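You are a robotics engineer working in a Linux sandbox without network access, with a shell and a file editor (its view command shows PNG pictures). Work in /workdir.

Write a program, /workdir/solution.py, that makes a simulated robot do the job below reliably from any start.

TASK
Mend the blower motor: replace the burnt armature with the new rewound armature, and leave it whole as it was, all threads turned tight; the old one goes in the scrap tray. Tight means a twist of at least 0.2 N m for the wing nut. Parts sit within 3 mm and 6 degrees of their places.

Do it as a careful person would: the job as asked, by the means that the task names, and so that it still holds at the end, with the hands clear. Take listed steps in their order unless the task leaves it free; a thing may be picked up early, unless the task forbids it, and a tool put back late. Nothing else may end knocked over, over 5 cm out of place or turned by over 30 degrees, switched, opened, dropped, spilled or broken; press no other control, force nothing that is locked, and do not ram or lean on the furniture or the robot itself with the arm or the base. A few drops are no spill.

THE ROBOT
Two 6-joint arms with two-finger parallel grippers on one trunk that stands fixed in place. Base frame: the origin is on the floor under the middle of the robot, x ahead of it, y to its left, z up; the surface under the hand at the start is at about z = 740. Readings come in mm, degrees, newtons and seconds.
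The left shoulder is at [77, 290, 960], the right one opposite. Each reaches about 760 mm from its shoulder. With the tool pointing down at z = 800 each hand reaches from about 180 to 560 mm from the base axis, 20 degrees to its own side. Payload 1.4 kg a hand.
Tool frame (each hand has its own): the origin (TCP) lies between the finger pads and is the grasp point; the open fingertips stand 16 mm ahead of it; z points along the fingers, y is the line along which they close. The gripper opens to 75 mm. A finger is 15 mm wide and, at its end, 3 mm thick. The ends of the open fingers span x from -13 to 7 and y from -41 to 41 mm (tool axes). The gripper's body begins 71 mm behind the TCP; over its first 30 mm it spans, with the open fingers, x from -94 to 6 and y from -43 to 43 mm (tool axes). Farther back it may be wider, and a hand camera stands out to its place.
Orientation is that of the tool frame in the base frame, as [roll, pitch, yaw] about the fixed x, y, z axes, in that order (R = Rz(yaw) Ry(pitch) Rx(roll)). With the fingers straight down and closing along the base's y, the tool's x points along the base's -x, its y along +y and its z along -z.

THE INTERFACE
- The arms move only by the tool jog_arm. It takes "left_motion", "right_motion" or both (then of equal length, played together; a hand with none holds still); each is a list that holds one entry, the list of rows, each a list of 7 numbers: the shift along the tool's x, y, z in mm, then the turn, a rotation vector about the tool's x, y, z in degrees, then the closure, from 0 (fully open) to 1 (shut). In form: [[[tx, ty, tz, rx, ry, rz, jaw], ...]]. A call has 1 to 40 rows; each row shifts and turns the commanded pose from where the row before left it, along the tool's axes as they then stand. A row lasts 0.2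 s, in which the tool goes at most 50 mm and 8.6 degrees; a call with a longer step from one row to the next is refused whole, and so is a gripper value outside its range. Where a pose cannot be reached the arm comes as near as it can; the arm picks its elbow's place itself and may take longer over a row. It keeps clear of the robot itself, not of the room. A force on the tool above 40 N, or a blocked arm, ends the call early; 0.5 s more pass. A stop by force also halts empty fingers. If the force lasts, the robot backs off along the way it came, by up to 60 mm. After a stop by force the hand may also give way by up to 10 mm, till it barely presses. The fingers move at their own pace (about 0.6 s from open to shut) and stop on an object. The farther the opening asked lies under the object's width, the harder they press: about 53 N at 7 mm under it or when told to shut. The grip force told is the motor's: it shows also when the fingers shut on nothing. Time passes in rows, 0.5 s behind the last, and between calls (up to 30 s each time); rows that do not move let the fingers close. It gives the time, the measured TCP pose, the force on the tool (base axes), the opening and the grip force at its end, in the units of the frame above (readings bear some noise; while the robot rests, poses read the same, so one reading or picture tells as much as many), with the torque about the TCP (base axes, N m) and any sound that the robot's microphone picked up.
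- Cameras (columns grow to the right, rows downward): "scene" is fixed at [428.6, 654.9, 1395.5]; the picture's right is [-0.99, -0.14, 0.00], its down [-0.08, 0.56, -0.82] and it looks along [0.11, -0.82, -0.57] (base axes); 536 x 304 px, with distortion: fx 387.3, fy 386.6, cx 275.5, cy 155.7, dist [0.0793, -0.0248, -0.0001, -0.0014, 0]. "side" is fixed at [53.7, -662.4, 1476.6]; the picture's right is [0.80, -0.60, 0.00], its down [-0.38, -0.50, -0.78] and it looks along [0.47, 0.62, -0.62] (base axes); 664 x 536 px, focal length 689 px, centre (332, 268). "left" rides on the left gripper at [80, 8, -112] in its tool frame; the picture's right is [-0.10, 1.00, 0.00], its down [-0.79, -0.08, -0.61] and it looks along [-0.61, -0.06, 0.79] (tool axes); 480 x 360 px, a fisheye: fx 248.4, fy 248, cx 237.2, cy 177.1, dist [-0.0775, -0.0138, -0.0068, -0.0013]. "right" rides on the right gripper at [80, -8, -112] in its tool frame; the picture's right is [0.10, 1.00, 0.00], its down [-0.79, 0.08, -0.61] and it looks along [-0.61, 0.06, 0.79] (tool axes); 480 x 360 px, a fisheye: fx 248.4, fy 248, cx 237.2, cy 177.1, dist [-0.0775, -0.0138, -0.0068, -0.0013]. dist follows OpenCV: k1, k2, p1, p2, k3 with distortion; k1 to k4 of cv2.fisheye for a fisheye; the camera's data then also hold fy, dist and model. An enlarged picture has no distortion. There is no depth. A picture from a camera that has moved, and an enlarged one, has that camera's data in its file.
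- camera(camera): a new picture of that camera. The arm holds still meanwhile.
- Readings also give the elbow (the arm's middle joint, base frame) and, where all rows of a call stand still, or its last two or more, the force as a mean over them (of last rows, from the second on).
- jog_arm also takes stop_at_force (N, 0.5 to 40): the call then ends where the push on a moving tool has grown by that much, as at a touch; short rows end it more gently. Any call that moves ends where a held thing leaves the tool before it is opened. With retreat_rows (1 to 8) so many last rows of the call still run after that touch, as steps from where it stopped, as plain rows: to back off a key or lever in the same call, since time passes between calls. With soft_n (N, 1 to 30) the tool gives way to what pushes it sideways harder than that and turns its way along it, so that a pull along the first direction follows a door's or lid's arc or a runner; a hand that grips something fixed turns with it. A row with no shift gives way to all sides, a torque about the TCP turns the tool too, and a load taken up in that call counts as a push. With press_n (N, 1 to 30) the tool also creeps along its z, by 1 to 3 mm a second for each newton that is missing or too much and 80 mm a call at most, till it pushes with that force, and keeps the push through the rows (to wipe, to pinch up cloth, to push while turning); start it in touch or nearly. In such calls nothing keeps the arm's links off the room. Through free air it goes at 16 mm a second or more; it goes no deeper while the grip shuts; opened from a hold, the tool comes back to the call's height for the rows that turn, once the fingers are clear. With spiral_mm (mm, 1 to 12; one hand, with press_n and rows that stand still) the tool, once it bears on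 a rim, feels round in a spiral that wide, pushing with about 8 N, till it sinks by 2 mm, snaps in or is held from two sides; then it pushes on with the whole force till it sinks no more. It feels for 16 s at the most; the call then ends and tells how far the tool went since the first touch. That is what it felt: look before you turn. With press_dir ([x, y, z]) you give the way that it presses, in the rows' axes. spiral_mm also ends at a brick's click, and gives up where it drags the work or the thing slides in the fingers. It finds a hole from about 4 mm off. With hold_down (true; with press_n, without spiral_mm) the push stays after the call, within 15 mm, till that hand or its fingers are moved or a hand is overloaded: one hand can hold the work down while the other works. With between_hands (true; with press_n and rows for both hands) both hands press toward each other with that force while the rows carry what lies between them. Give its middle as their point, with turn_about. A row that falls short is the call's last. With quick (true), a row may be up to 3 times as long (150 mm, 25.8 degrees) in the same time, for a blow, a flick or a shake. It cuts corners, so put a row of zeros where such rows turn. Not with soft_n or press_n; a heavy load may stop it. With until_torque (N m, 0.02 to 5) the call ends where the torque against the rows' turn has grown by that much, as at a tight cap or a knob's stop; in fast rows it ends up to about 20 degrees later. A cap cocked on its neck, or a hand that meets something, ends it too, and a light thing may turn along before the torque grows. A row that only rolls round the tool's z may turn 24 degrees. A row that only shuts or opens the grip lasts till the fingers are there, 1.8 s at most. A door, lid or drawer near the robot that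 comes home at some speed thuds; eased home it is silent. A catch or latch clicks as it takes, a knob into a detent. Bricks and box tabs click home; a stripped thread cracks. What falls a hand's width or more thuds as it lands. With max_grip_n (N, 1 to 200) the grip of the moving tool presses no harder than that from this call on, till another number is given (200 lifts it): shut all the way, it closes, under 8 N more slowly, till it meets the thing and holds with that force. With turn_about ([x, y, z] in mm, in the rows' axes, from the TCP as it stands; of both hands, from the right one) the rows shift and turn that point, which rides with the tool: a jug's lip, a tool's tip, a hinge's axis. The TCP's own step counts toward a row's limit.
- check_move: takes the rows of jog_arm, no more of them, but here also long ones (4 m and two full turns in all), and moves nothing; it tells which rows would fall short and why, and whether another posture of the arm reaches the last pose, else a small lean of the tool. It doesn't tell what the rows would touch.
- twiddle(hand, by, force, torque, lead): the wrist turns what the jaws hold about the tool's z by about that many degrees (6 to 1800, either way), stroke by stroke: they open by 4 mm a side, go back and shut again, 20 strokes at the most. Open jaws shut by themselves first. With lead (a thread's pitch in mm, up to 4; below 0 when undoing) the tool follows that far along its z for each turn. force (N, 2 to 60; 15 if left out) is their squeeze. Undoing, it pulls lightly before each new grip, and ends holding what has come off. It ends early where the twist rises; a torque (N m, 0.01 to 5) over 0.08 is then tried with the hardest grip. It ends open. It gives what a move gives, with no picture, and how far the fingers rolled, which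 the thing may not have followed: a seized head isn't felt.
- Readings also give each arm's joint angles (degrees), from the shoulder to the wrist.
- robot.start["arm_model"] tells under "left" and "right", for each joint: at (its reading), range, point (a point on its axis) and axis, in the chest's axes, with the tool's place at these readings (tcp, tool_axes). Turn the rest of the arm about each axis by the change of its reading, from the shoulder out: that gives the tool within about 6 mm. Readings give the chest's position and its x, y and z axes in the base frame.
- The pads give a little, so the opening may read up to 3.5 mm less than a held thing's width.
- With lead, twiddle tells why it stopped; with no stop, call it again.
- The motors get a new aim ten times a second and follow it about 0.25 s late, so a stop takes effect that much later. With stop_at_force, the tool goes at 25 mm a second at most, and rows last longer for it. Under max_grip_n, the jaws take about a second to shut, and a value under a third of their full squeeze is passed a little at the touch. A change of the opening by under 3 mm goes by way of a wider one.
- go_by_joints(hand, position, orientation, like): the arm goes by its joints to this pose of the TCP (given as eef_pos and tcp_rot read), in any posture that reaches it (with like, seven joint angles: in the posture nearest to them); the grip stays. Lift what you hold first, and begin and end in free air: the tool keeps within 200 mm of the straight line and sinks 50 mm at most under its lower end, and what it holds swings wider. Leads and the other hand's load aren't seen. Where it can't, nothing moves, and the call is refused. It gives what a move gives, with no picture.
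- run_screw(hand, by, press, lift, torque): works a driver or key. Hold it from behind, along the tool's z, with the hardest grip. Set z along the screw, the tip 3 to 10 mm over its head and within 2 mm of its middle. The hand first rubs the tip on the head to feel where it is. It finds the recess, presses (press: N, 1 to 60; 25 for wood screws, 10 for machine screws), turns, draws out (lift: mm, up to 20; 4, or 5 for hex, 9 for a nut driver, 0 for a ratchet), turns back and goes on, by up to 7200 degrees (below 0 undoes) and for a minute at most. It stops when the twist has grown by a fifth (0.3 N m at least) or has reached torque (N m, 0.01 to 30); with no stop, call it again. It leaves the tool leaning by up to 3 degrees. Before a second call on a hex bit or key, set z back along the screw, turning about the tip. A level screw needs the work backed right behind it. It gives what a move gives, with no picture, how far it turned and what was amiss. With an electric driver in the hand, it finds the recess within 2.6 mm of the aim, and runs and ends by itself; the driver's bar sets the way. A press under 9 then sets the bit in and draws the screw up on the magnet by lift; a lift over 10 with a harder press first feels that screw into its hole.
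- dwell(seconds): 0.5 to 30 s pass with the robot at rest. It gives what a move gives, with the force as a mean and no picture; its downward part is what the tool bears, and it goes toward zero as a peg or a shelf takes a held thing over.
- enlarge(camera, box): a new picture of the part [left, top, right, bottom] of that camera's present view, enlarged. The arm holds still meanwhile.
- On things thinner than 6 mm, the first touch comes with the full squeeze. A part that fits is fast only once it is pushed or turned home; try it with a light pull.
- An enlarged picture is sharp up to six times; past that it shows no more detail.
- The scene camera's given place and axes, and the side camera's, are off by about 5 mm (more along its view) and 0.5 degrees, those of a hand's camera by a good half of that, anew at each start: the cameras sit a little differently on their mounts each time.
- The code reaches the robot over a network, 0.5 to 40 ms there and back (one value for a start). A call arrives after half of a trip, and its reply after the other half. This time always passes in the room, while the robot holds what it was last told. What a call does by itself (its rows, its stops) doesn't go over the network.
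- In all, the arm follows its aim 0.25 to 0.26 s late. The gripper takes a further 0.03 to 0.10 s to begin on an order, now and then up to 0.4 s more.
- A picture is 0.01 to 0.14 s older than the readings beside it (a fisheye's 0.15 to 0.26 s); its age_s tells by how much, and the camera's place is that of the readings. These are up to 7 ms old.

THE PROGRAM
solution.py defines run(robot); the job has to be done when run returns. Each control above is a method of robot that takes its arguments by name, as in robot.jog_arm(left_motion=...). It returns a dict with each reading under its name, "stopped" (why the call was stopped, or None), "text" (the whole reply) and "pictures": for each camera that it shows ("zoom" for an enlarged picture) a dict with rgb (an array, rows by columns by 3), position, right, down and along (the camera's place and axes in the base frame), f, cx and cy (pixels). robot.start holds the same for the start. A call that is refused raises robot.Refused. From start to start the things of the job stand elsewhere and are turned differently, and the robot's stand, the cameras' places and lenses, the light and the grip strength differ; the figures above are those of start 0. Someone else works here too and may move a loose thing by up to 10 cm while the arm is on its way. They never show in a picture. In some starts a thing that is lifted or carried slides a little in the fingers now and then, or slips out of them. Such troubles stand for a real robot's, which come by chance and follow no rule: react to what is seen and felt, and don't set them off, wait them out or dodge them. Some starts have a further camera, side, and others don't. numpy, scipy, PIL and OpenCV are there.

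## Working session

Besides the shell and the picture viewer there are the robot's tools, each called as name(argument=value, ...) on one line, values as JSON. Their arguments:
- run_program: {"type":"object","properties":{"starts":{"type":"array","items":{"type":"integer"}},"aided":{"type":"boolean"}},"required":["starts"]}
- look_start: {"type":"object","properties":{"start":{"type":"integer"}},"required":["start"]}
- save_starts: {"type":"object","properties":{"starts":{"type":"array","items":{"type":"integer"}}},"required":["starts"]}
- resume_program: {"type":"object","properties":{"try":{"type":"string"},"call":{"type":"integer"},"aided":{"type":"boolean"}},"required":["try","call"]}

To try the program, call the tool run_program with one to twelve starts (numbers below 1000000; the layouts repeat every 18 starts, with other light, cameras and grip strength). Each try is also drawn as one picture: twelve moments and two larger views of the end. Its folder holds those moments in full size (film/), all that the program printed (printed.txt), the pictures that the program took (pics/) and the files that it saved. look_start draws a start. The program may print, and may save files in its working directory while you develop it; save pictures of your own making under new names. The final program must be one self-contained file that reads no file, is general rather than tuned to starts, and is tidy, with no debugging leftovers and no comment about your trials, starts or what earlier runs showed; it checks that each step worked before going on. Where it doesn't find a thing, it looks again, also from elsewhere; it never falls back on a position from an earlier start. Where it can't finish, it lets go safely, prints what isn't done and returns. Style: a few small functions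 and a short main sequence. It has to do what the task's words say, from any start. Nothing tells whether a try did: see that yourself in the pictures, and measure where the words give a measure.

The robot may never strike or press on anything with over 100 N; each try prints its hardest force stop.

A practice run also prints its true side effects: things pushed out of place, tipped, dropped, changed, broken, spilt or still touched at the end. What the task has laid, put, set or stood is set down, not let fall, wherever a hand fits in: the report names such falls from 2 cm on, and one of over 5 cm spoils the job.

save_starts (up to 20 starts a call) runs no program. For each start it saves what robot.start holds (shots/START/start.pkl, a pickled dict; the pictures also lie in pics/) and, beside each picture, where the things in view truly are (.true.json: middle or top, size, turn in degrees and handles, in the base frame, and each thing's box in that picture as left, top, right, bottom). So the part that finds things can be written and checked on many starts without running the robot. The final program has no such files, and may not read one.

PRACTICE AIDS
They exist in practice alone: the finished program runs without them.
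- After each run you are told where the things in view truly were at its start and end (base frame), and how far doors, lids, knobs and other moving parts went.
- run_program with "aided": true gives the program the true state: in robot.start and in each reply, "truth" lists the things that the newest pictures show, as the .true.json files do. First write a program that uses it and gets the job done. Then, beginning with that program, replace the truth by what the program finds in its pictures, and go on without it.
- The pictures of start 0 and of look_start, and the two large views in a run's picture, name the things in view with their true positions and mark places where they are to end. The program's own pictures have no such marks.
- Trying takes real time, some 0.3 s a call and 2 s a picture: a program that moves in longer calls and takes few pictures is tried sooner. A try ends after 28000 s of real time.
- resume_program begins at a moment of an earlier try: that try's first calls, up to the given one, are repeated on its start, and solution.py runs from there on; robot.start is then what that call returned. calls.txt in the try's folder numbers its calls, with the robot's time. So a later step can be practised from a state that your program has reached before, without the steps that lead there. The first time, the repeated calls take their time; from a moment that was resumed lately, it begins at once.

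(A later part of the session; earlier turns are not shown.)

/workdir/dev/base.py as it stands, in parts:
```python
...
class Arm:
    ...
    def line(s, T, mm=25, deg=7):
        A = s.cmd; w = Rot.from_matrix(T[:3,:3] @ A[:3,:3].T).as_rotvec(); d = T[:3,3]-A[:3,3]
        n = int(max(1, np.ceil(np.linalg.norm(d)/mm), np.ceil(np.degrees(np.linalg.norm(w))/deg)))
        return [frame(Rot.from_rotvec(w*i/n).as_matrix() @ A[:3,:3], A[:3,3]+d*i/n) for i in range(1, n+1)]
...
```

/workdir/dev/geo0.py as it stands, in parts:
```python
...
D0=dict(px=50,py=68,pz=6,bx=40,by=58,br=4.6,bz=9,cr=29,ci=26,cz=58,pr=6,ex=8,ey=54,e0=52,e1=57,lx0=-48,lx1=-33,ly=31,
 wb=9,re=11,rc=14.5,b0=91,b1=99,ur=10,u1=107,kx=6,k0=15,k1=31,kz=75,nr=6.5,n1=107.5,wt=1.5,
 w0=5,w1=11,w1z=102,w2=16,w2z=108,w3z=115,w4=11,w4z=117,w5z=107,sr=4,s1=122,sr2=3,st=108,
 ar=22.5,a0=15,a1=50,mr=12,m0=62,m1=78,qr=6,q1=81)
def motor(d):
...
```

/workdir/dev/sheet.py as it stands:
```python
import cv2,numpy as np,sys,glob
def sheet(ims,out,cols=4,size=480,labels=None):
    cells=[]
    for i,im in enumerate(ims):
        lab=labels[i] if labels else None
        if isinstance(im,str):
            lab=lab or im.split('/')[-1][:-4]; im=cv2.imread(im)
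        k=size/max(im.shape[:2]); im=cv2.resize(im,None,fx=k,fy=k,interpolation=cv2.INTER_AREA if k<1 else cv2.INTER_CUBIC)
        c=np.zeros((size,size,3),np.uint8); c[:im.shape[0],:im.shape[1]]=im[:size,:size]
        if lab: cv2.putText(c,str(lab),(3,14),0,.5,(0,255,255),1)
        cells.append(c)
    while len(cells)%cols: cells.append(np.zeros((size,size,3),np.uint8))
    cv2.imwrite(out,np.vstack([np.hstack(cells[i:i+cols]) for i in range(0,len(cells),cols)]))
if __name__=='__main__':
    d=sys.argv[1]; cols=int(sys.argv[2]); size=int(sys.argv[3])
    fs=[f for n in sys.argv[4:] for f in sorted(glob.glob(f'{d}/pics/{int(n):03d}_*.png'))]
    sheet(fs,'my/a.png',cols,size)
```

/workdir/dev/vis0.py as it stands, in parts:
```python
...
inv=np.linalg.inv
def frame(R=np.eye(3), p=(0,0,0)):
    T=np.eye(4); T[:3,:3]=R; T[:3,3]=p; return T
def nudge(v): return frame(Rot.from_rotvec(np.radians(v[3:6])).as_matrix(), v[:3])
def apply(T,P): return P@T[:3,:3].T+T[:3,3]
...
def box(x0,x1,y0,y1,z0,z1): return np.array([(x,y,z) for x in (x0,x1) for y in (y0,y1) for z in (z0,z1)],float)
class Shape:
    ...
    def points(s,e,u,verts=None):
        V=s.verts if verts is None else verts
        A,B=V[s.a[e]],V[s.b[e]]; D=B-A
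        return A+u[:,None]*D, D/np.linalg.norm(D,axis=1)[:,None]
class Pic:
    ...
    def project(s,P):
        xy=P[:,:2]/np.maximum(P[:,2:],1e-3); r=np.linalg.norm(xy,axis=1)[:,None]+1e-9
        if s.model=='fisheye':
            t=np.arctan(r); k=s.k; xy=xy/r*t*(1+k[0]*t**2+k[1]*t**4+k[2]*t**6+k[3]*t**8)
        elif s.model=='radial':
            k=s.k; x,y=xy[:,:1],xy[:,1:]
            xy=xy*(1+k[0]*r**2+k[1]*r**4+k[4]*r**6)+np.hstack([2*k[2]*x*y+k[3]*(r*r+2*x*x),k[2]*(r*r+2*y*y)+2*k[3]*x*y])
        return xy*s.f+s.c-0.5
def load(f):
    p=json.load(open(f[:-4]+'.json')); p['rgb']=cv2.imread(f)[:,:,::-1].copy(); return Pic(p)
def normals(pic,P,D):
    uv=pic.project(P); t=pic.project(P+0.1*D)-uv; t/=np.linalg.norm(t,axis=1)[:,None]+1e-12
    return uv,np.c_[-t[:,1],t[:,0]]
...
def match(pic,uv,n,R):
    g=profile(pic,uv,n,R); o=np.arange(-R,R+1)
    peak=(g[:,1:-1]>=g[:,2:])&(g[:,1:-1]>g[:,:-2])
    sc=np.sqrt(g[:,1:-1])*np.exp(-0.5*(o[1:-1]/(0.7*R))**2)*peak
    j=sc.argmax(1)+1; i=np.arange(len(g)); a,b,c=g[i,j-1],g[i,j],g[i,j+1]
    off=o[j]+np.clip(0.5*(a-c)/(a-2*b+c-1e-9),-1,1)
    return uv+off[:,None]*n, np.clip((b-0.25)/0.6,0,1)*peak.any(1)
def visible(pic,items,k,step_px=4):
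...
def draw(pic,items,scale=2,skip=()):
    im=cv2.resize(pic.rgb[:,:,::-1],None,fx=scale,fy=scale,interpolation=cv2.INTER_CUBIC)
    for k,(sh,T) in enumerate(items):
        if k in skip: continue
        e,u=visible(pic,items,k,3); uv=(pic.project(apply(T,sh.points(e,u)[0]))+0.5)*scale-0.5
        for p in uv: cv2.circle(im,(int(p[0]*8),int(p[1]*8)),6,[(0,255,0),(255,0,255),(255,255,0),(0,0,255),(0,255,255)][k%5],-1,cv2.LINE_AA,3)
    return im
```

View /workdir/my/a.png

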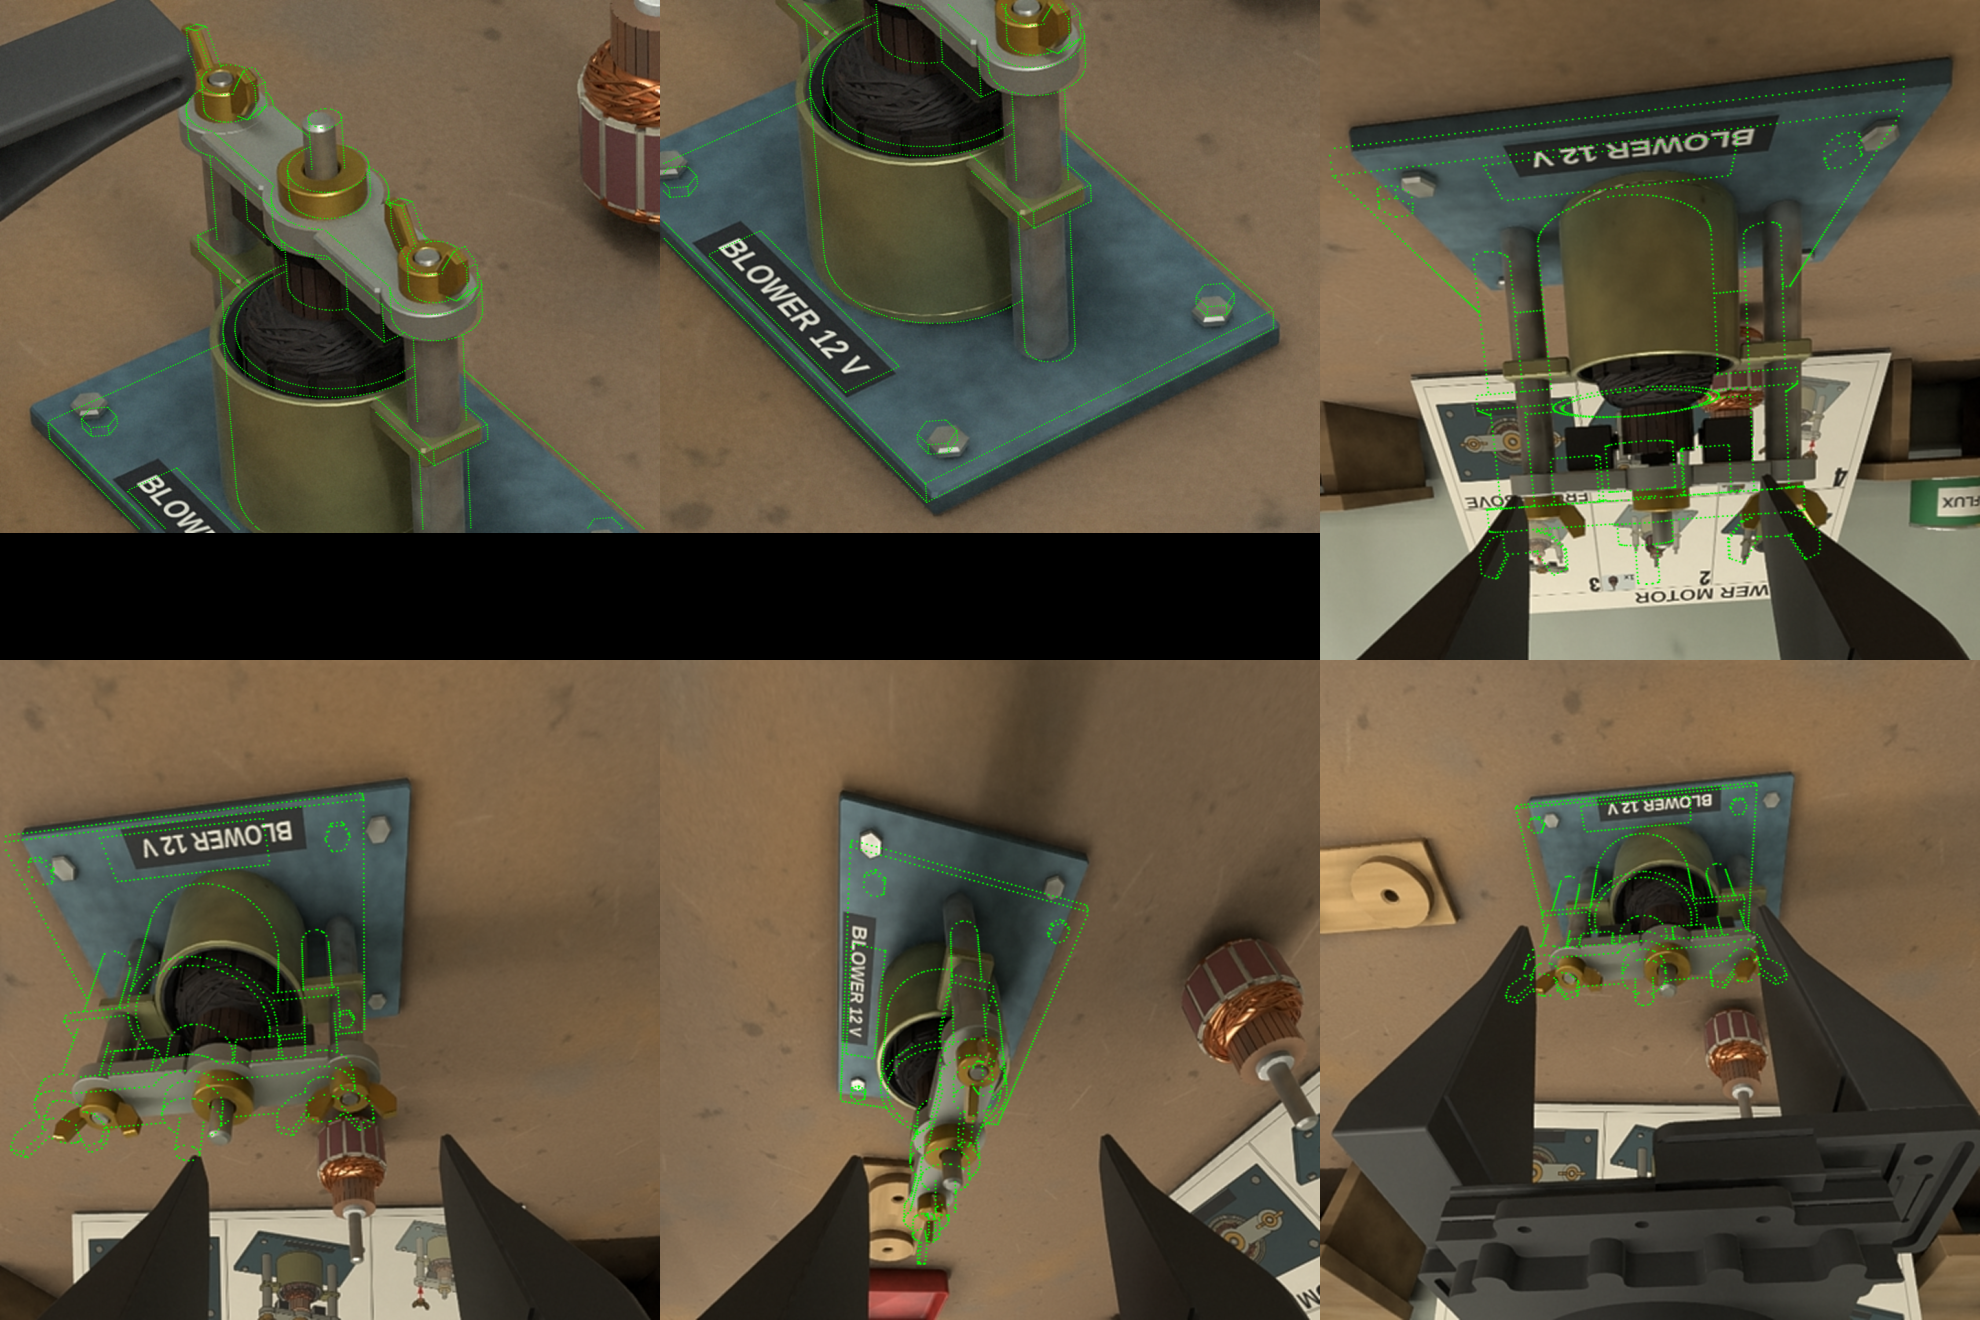

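```bash
cd /workdir && cat >> dev/vis0.py <<'EOF'
def nudges(V):
    T=np.tile(np.eye(4),(len(V),1,1)); T[:,:3,:3]=Rot.from_rotvec(np.radians(V[:,3:])).as_matrix(); T[:,:3,3]=V[:,:3]; return T
def edge_maps(pic):
    gx,gy=cv2.Sobel(pic.img,-1,1,0)/8,cv2.Sobel(pic.img,-1,0,1)/8
    a,b,c=(gx*gx).sum(2),(gx*gy).sum(2),(gy*gy).sum(2)
    th=0.5*np.arctan2(2*b,a-c); mag=np.sqrt(a+c)
    e=cv2.Canny((1000*mag*np.cos(th)).astype(np.int16),(1000*mag*np.sin(th)).astype(np.int16),200,400,L2gradient=True)>0
    return np.array([cv2.distanceTransform((~(e&(np.cos(2*(th-k*np.pi/12))>np.cos(np.radians(30))))).astype(np.uint8),cv2.DIST_L2,3) for k in range(12)])
def coarse(pic,items,k,sig,pivot,rng=np.random.default_rng(0),N=1500,extra=None):
    sh,T=items[k]; e,u=visible(pic,items,k,6); P,D=sh.points(e,u); P=apply(T,P); D=D@T[:3,:3].T
    sel=rng.permutation(len(P))[:250]; P,D=P[sel]-pivot,D[sel]
    _,n=normals(pic,P+pivot,D); b=np.round(np.arctan2(n[:,1],n[:,0])/np.pi*12).astype(int)%12
    M=edge_maps(pic); h,w=M.shape[1:]
    V=rng.normal(size=(2*N,6))*sig
    for it,s in enumerate((12,9,6,4,3,2.5,2)):
        H=nudges(V); Q=P@H[:,:3,:3].transpose(0,2,1)+H[:,None,:3,3]+pivot
        uv=pic.project(Q.reshape(-1,3)).reshape(len(V),-1,2).round().astype(int)
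        d=M[b,uv[...,1].clip(0,h-1),uv[...,0].clip(0,w-1)]
        sc=(1/(1+(d/s)**2)).mean(1); top=V[np.argsort(-sc)[:30]]
        V=np.vstack([top,top[rng.integers(0,30,N)]+rng.normal(size=(N,6))*sig*0.35*0.7**it])
    return frame(p=pivot)@nudge(top[0])@frame(p=-pivot)
def refine(pic,items,k,Rs=(12,8,6,4,4,3)):
    items=list(items); sh,T=items[k]
    for R in Rs:
        items[k]=(sh,T); e,u=visible(pic,items,k); P,D=sh.points(e,u); Pc=apply(T,P); c=Pc.mean(0)
        uv,n=normals(pic,Pc,D@T[:3,:3].T); q,w=match(pic,uv,n,R)
        J=np.array([((pic.project(apply(nudge(v),Pc-c)+c)-uv)*n).sum(1)/0.01 for v in np.eye(6)*0.01]).T
        r=((q-uv)*n).sum(1); x=np.zeros(6)
        for _ in range(6):
            W=w/(1+((r-J@x)/(R/5))**2); x=np.linalg.solve(J.T@(J*W[:,None])+np.eye(6)*0.3,J.T@(W*r))
        T=frame(p=c)@nudge(x)@frame(p=-c)@T
    return T,np.mean(w*(abs(r-J@x)<1.5))
EOF
cat > dev/geo1.py <<'EOF'
from geo0 import *
import pickle,time
from sheet import sheet
D0.update(py=70,bx=42,by=62,lx0=-48,lx1=-35,ly=32,cz=56,wb=10)
sh=Shape(motor(D0)); M=frame(p=(497,70,740))
fing=Shape([('f',np.array([(x,s*y,z) for x,y,z in[(8,36,17),(8,42,17),(-14,36,17),(-14,42,17),(8,36,-71),(8,75,-71),(-94,36,-71),(-94,75,-71)]])) for s in(-1,1)]+[('f',box(-94,8,-60,60,-120,-68))])
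CAM=frame(np.array([[-0.10,1,0],[-.79,-.08,-.61],[-.61,-.06,.79]]).T,(80,8,-112))
fs=['runs/004_start0/pics/%03d_zoom.png'%i for i in(3,4,13,21,27)]+['runs/003_start0/pics/%03d_zoom.png'%i for i in(9,14,19,25,30,36,41)]+['runs/002_start0/pics/001_zoom.png']
out=[];ims=[]
for f in fs:
    p=load(f); T=inv(p.T)@M; hand=p.f[0]<2000; occ=[(fing,inv(CAM))] if hand else []
    t=time.time(); best=(0,T)
    for i in range(3):
        T1=coarse(p,[(sh,T)]+occ,0,np.array([6,6,8,2,2,2])*(1 if hand else .3),apply(T,np.array([[0,0,70.]]))[0])@T
        T1,q=refine(p,[(sh,T1)]+occ,0); print(round(q,2),end=' ')
        if q>best[0]: best=(q,T1)
    print(f,time.time()-t); out.append((f,best[1],hand)); ims.append(draw(p,[(sh,best[1])]+occ))
pickle.dump(out,open('my/poses0.pkl','wb')); sheet(ims[1:],'my/a.png',4,490)
EOF
python3 dev/geo1.py
```

```text
0.47 0.47 0.47 runs/004_start0/pics/003_zoom.png 2.216893434524536
0.41 0.48 0.46 runs/004_start0/pics/004_zoom.png 2.1574506759643555
0.68 0.68 0.68 runs/004_start0/pics/013_zoom.png 1.403670310974121
0.57 0.56 0.56 runs/004_start0/pics/021_zoom.png 1.4006989002227783
0.66 0.67 0.66 runs/004_start0/pics/027_zoom.png 1.7816696166992188
0.62 0.6 0.59 runs/003_start0/pics/009_zoom.png 1.3651187419891357
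0.6 0.58 0.58 runs/003_start0/pics/014_zoom.png 1.8127374649047852
0.61 0.61 0.6 runs/003_start0/pics/019_zoom.png 1.9159326553344727
0.68 0.67 0.69 runs/003_start0/pics/025_zoom.png 1.806640386581421
0.75 0.65 0.64 runs/003_start0/pics/030_zoom.png 1.532977819442749
0.62 0.61 0.61 runs/003_start0/pics/036_zoom.png 1.2389764785766602
0.65 0.68 0.67 runs/003_start0/pics/041_zoom.png 1.1035664081573486
0.51 0.55 0.54 runs/002_start0/pics/001_zoom.png 1.8183748722076416
```

View /workdir/my/a.png

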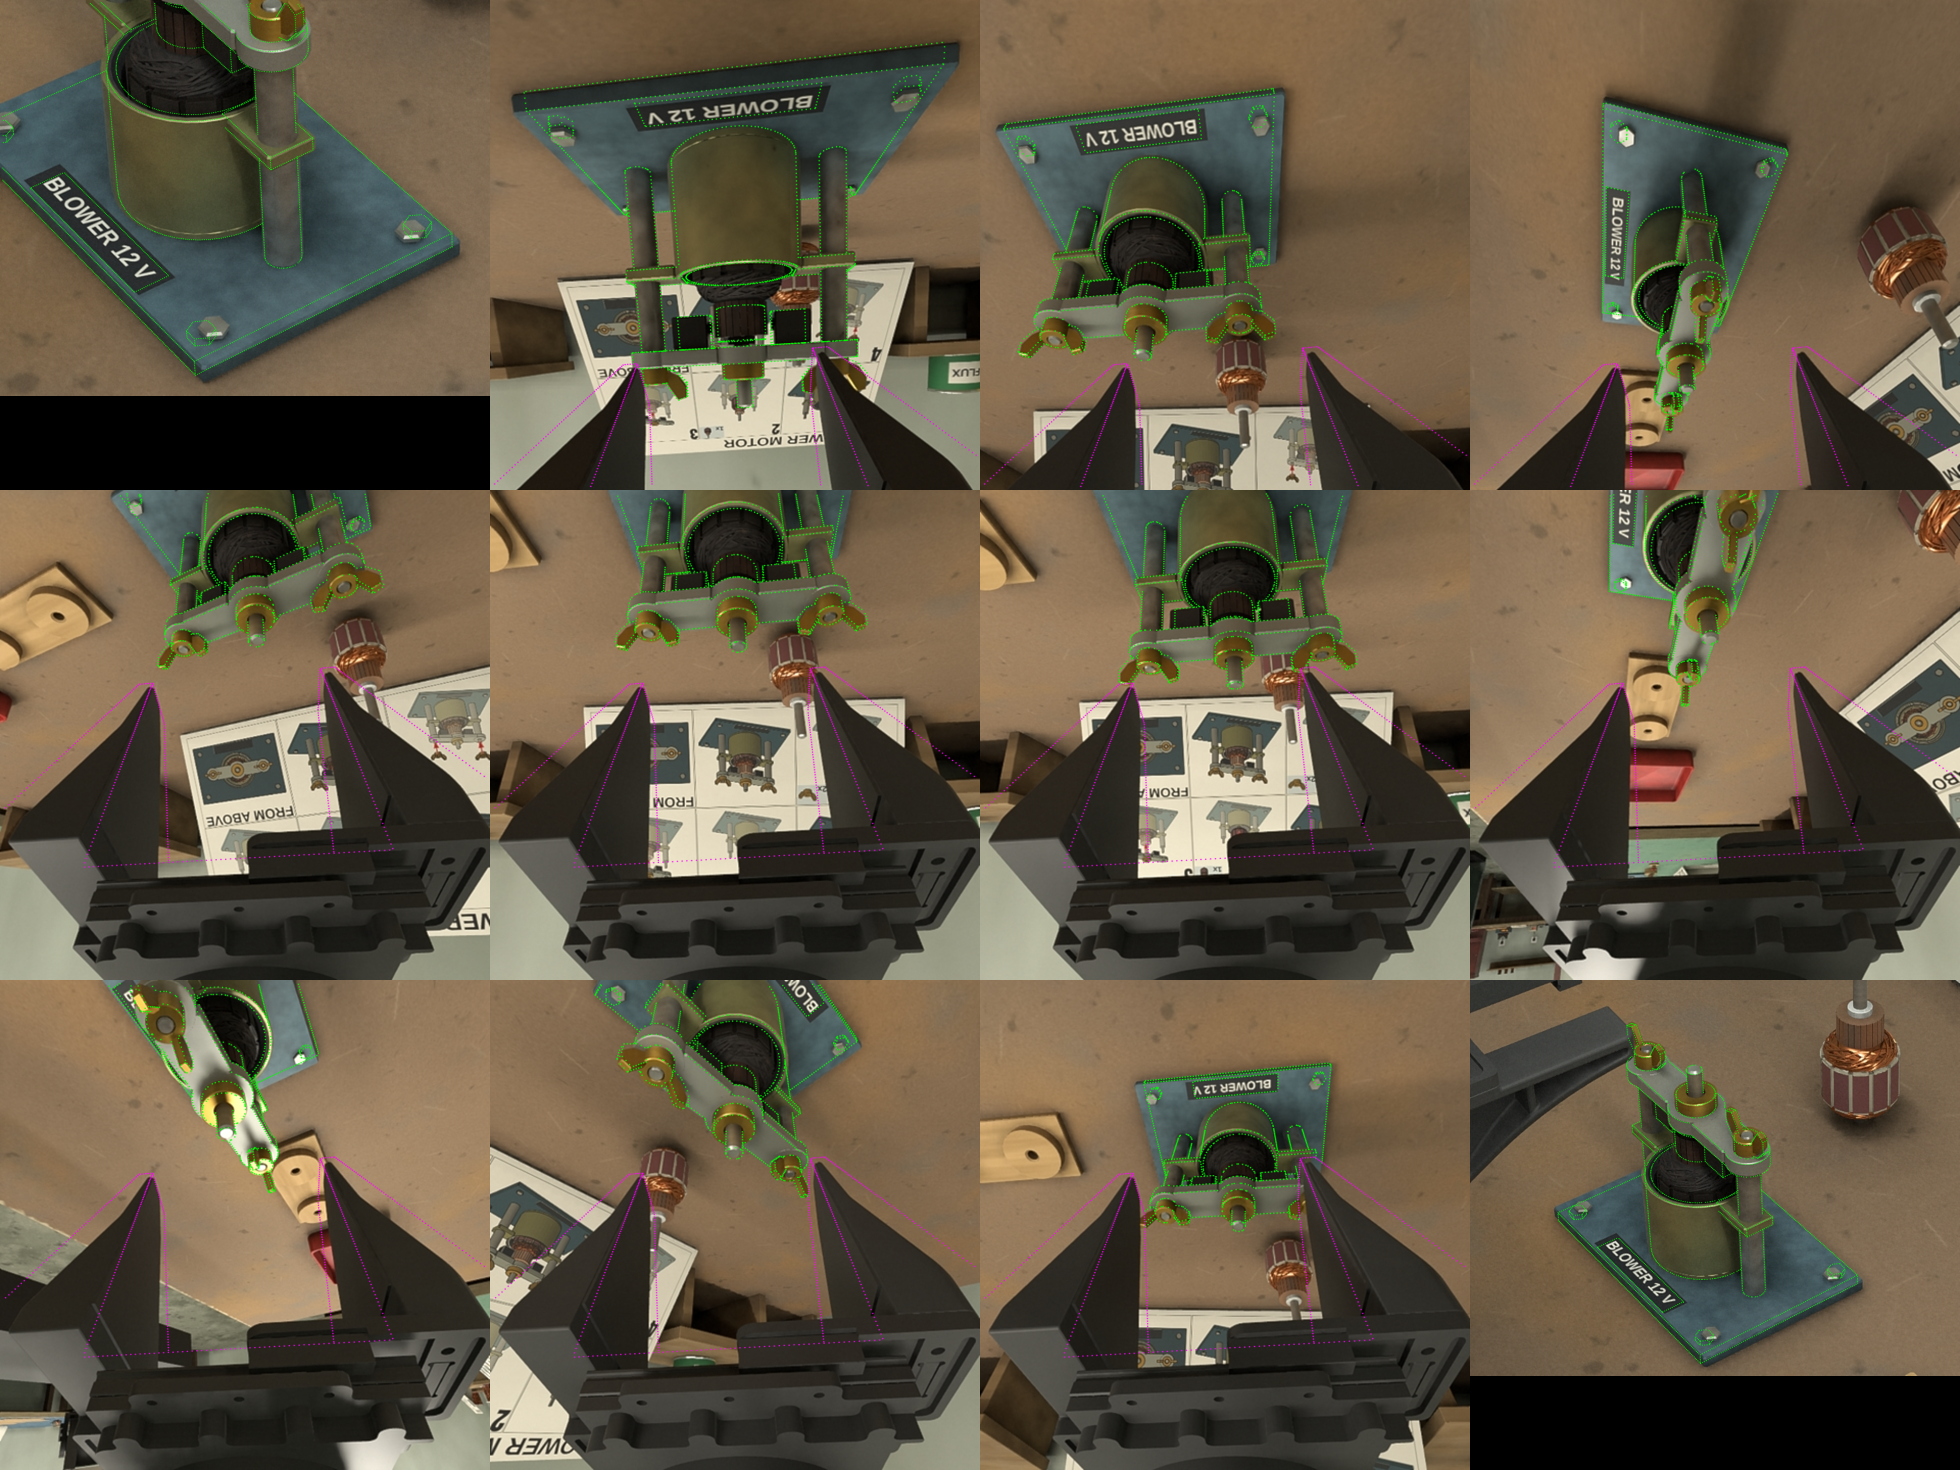

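```bash
cd /workdir && cat > dev/bundle.py <<'EOF'
from vis0 import *
def bundle(make,D,views,free,Rs=(8,6,5,4,4,3,3),pose_prior=0.3):
    """views: list of dict(pics=[Pic], T=cam<-part, occ=[...])"""
    D=dict(D); nf=len(free)
    for R in Rs:
        sh=Shape(make(D)); dV=[]
        for k in free:
            d=dict(D); d[k]+=0.01; dV.append(np.vstack([p for _,p in make(d)]))
        Js,rs,ws=[],[],[]
        for i,v in enumerate(views):
            T=v['T']; c=v['c']=apply(T,sh.verts.mean(0)[None])[0]
            for pic in v['pics']:
                e,u=visible(pic,[(sh,T)]+v['occ'],0)
                if not len(e): continue
                P,Dr=sh.points(e,u); Pc=apply(T,P)
                uv,n=normals(pic,Pc,Dr@T[:3,:3].T); k=max(1,pic.f[0]/np.linalg.norm(c)/4); q,w=match(pic,uv,n,int(round(R*k)))
                J=np.zeros((len(e),nf+6*len(views)))
                for j in range(nf): J[:,j]=((pic.project(apply(T,sh.points(e,u,dV[j])[0]))-uv)*n).sum(1)/0.01
                for j,x in enumerate(np.eye(6)*0.01): J[:,nf+6*i+j]=((pic.project(apply(nudge(x),Pc-c)+c)-uv)*n).sum(1)/0.01
                Js.append(J/k); rs.append(((q-uv)*n).sum(1)/k); ws.append(w)
        J,r,w=np.vstack(Js),np.concatenate(rs),np.concatenate(ws); x=np.zeros(J.shape[1])
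        for _ in range(6):
            W=w/(1+((r-J@x)/(R/4))**2); H=J.T@(J*W[:,None])+np.eye(len(x))*pose_prior; x=np.linalg.solve(H,J.T@(W*r))
        for j,k in enumerate(free): D[k]+=x[j]
        for i,v in enumerate(views): v['T']=frame(p=v['c'])@nudge(x[nf+6*i:nf+6*i+6])@frame(p=-v['c'])@v['T']
        print(R,np.mean(w*(abs(r-J@x)<1.5)).round(3),np.median(abs(r-J@x)).round(3))
    sd=np.sqrt(np.diag(inv(H)))
    print(', '.join(f'{k}={D[k]:.2f}' for j,k in enumerate(free))); print('weak',[k for j,k in enumerate(free) if sd[j]>0.15])
    return D
EOF
cat > dev/geo2.py <<'EOF'
from geo0 import *
from bundle import bundle
import pickle,time
from sheet import sheet
D0.update(px=52,py=72,bx=42,by=62,lx0=-48,lx1=-34,ly=35,cz=56,wb=10,bz=8.5)
fing=Shape([('f',np.array([(x,s*y,z) for x,y,z in[(8,36,17),(8,42,17),(-14,36,17),(-14,42,17),(8,36,-71),(8,75,-71),(-94,36,-71),(-94,75,-71)]])) for s in(-1,1)]+[('f',box(-94,8,-60,60,-120,-68))])
CAM=frame(np.array([[-0.10,1,0],[-.79,-.08,-.61],[-.61,-.06,.79]]).T,(80,8,-112))
more={'runs/004_start0/pics/013_zoom.png':[14,15,16],'runs/004_start0/pics/021_zoom.png':[22],'runs/004_start0/pics/027_zoom.png':[28],'runs/004_start0/pics/003_zoom.png':[4],'runs/003_start0/pics/041_zoom.png':[42]}
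views=[]
for f,T,hand in pickle.load(open('my/poses0.pkl','rb')):
    if f.endswith('004_zoom.png'): continue
    views.append(dict(f=f,pics=[load(f)]+[load(f[:-12]+'%03d_zoom.png'%i) for i in more.get(f,[])],T=T,occ=[(fing,inv(CAM))] if hand else []))
free=[k for k in D0 if k not in 'b1 ar a0 a1 qr q1 sr2 st'.split()]
D=bundle(motor,D0,views,free)
sh=Shape(motor(D))
pickle.dump((D,[(v['f'],v['T']) for v in views]),open('my/poses1.pkl','wb'))
sheet([draw(views[i]['pics'][j],[(sh,views[i]['T'])]) for i,j in[(0,1),(1,0),(1,1),(1,2),(2,1),(3,1)]],'my/a.png',3,660)
EOF
python3 dev/geo2.py
```

```text
8 0.562 1.09
6 0.699 0.69
5 0.775 0.495
4 0.818 0.367
4 0.832 0.347
3 0.841 0.325
3 0.844 0.318
px=49.47, py=74.47, pz=7.04, bx=38.33, by=62.95, br=4.45, bz=9.69, cr=30.71, ci=28.40, cz=56.46, pr=6.49, ex=8.98, ey=54.03, e0=51.66, e1=56.19, lx0=-47.90, lx1=-34.00, ly=34.95, wb=10.60, re=11.39, rc=15.07, b0=90.96, ur=10.94, u1=106.49, kx=6.56, k0=14.48, k1=33.95, kz=74.97, nr=7.11, n1=107.51, wt=1.64, w0=3.22, w1=11.70, w1z=104.06, w2=15.56, w2z=109.46, w3z=115.67, w4=10.99, w4z=116.54, w5z=103.22, sr=3.98, s1=120.72, mr=13.50, m0=59.90, m1=79.64
weak ['w0', 'w5z']
```

View /workdir/my/a.png

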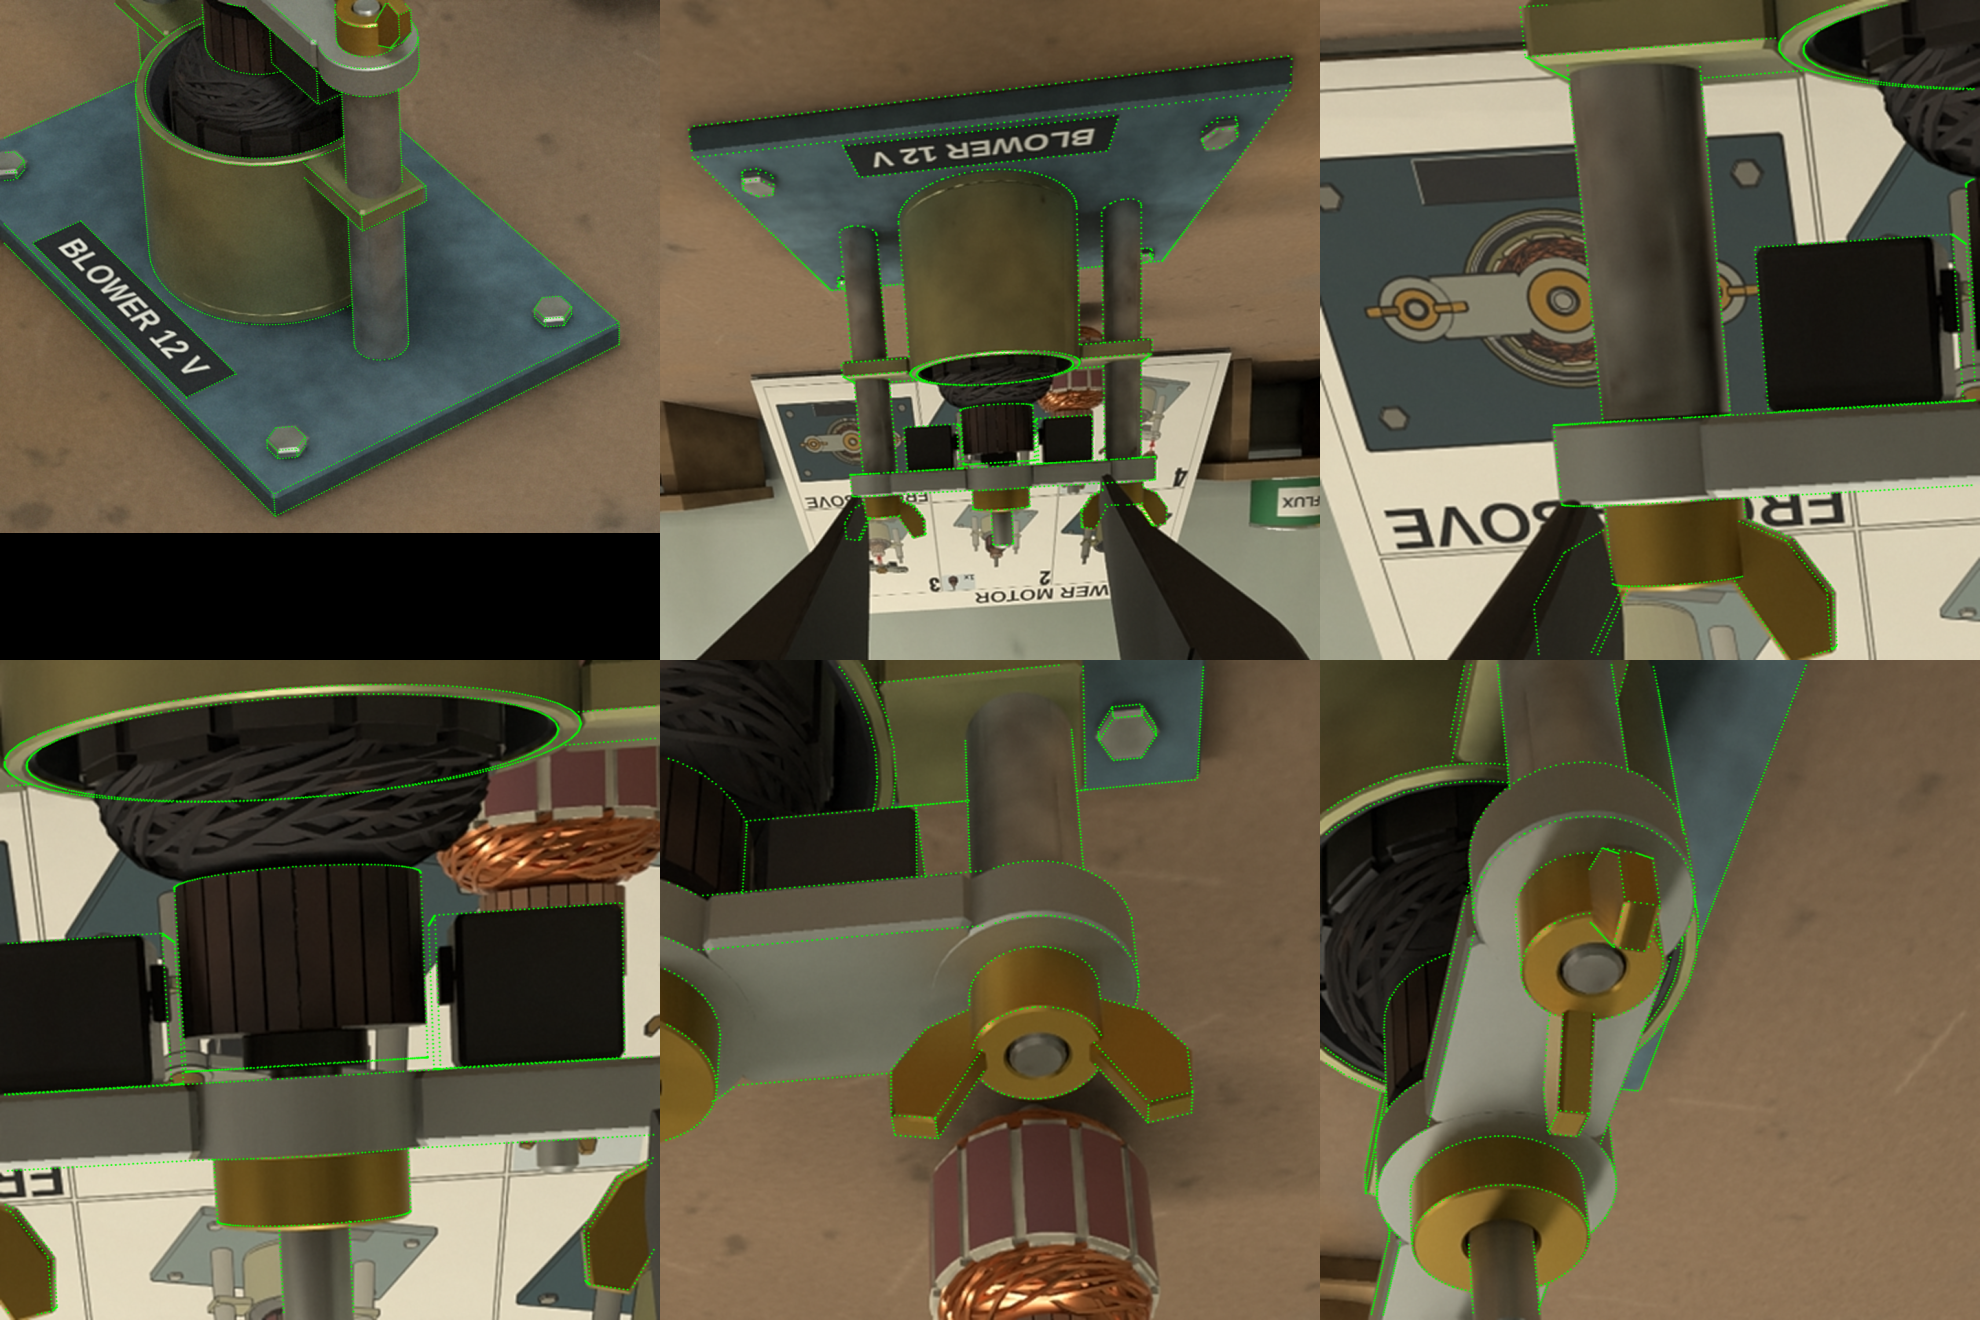

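```bash
cd /workdir && cat > dev/err1.py <<'EOF'
from geo0 import *
import pickle
np.set_printoptions(precision=2,suppress=True,linewidth=170)
D,V=pickle.load(open('my/poses1.pkl','rb')); M=frame(p=(497,70,740))
logs=pickle.load(open('runs/003_start0/log.pkl','rb'))+pickle.load(open('runs/004_start0/log.pkl','rb'))
for f,T in V:
    p=load(f); C=M@inv(T)
    if p.f[0]>2000: print(f,C[:3,3]-p.T[:3,3],np.degrees(Rot.from_matrix(C[:3,:3]@p.T[:3,:3].T).as_rotvec())); continue
    l=min(logs,key=lambda l:np.linalg.norm(l[3]['position']-p.T[:3,3]))
    X=inv(l[0])@p.T; Tt=C@inv(X); E=inv(l[0])@Tt
    print(f[5:8],f[-12:-9],'q',np.array(l[2])[[0,1,3,4,5,6]],'tcp err',Tt[:3,3]-l[0][:3,3],'rot',np.degrees(Rot.from_matrix(Tt[:3,:3]@l[0][:3,:3].T).as_rotvec()),'tool',E[:3,3],np.degrees(Rot.from_matrix(E[:3,:3]).as_rotvec()),X[:3,3])
print(X)
EOF
python3 dev/err1.py
```

```text
runs/004_start0/pics/003_zoom.png [-0.44 -3.42 -0.96] [ 0.05 -0.18  0.07]
004 013 q [ 40.   26.  127.1 -26.3 123.4  23.1] tcp err [-11.4   -5.42   9.27] rot [-1.01 -2.39 -1.03] tool [ -2.29  -5.55 -14.47] [ 1.42 -2.38 -0.34] [  80.17    9.95 -111.71]
004 021 q [24.7 37.6 75.2 48.5 98.5 23.7] tcp err [-6.09 -7.65  7.32] rot [-1.41 -2.72 -0.9 ] tool [ 3.21 -7.61 -9.01] [ 1.66 -2.71  0.35] [  80.17    9.89 -111.01]
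004 027 q [ 21.7  41.   69.2  55.7  75.8 -46.5] tcp err [-3.03 -4.07  7.23] rot [-1.37 -2.93 -0.92] tool [-5.09 -4.16 -5.9 ] [-1.84 -2.31  1.61] [  81.99    8.81 -111.88]
003 009 q [28.6 41.  65.  54.7 93.   8.2] tcp err [-5.88 -7.67  6.53] rot [-1.46 -2.4  -1.13] tool [ 0.57 -9.21 -7.14] [ 0.91 -2.75  0.87] [  80.91    9.82 -111.7 ]
003 014 q [ 29.8  39.   70.9  49.1 101.7  27.5] tcp err [-5.91 -7.21  6.52] rot [-1.5  -2.25 -0.88] tool [ 2.73 -7.19 -8.38] [ 1.73 -2.25  0.19] [  80.06   10.08 -111.03]
003 019 q [ 32.2  31.8  86.9  35.9 105.   28.5] tcp err [-7.02 -7.69  6.87] rot [-1.42 -2.28 -0.89] tool [ 2.74 -7.71 -9.42] [ 1.66 -2.29  0.08] [  80.24   10.04 -111.5 ]
003 025 q [ 26.7  45.9  59.7  59.   76.7 -41.6] tcp err [-3.41 -5.17  6.11] rot [-1.38 -2.73 -0.98] tool [-5.59 -4.91 -4.51] [-1.64 -2.24  1.62] [  82.23    8.18 -112.33]
003 030 q [ 26.1  55.5  41.5  80.2  70.4 -83.3] tcp err [-1.37 -5.26  5.28] rot [-1.51 -2.79 -0.6 ] tool [-6.88  0.55 -3.13] [-2.75 -0.48  1.62] [  82.34    7.29 -111.73]
003 036 q [ 29.5  53.8  44.8  77.4 109.4  78.9] tcp err [-4.06 -9.96  4.4 ] rot [-1.72 -2.29 -0.44] tool [ 8.15 -3.29 -7.59] [ 2.84 -0.15 -0.55] [  78.24    9.11 -110.9 ]
003 041 q [28.  56.6 38.4 84.9 90.2 28.4] tcp err [-3.9  -8.28  2.91] rot [-1.77 -2.63 -0.61] tool [ 3.95 -8.25 -2.94] [ 1.79 -2.62  0.6 ] [  80.15    9.76 -111.46]
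runs/002_start0/pics/001_zoom.png [ 0.26 -2.81 -0.72] [ 0.03 -0.15  0.09]
[[  -0.1    -0.79   -0.61   80.15]
 [   1.     -0.08   -0.06    9.76]
 [  -0.     -0.61    0.79 -111.46]
 [   0.      0.      0.      1.  ]]
```

```bash
cd /workdir && cat > dev/err2.py <<'EOF'
from geo0 import *
from kin import *
import pickle,glob
from sheet import sheet
np.set_printoptions(precision=3,suppress=True,linewidth=170)
ims=[]
for s in [0,1,2,3,4,5,6,7]:
  for h in('left',):
    st=pickle.load(open(f'shots/{s}/start.pkl','rb')); p=Pic(st['pictures'][h])
    T=frame(Rot.from_euler('xyz',st[h+'_tcp_rot'],degrees=True).as_matrix(),st[h+'_eef_pos'])
    X=inv(T)@p.T; print(s,X[:3,3],np.degrees(Rot.from_matrix(X[:3,:3]).as_rotvec()),p.f,p.c,p.k)
    im=cv2.resize(p.rgb[125:175,160:330,::-1],None,fx=5,fy=5,interpolation=cv2.INTER_CUBIC)
    for x in (17*5,140*5): cv2.line(im,(x,0),(x,250),(0,255,0))
    for y in (25*5,15*5): cv2.line(im,(0,y),(850,y),(0,255,0))
    ims.append(im)
cv2.imwrite('my/a.png',np.vstack([np.hstack(ims[i:i+2]) for i in range(0,8,2)]))
EOF
python3 dev/err2.py
```

```text
0 [  80.027    9.939 -111.475] [-28.44  -31.303  91.773] [248.4 248. ] [237.2 177.1] [-0.077 -0.014 -0.007 -0.001]
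1 [  80.511    9.084 -111.536] [-28.448 -31.406  91.849] [248.4 248. ] [237.2 177.1] [-0.077 -0.014 -0.007 -0.001]
2 [  82.01     7.987 -111.231] [-28.332 -31.39   91.837] [248.4 248. ] [237.2 177.1] [-0.077 -0.014 -0.007 -0.001]
3 [  78.301    7.802 -111.198] [-28.423 -31.477  91.728] [248.4 248. ] [237.2 177.1] [-0.077 -0.014 -0.007 -0.001]
4 [  78.551    7.723 -111.451] [-28.546 -31.363  91.725] [248.4 248. ] [237.2 177.1] [-0.077 -0.014 -0.007 -0.001]
5 [  81.867    8.511 -111.439] [-28.356 -31.266  91.871] [248.4 248. ] [237.2 177.1] [-0.077 -0.014 -0.007 -0.001]
6 [  78.668    9.329 -111.343] [-28.411 -31.314  91.709] [248.4 248. ] [237.2 177.1] [-0.077 -0.014 -0.007 -0.001]
7 [  81.489    7.696 -111.203] [-28.318 -31.398  91.737] [248.4 248. ] [237.2 177.1] [-0.077 -0.014 -0.007 -0.001]
```

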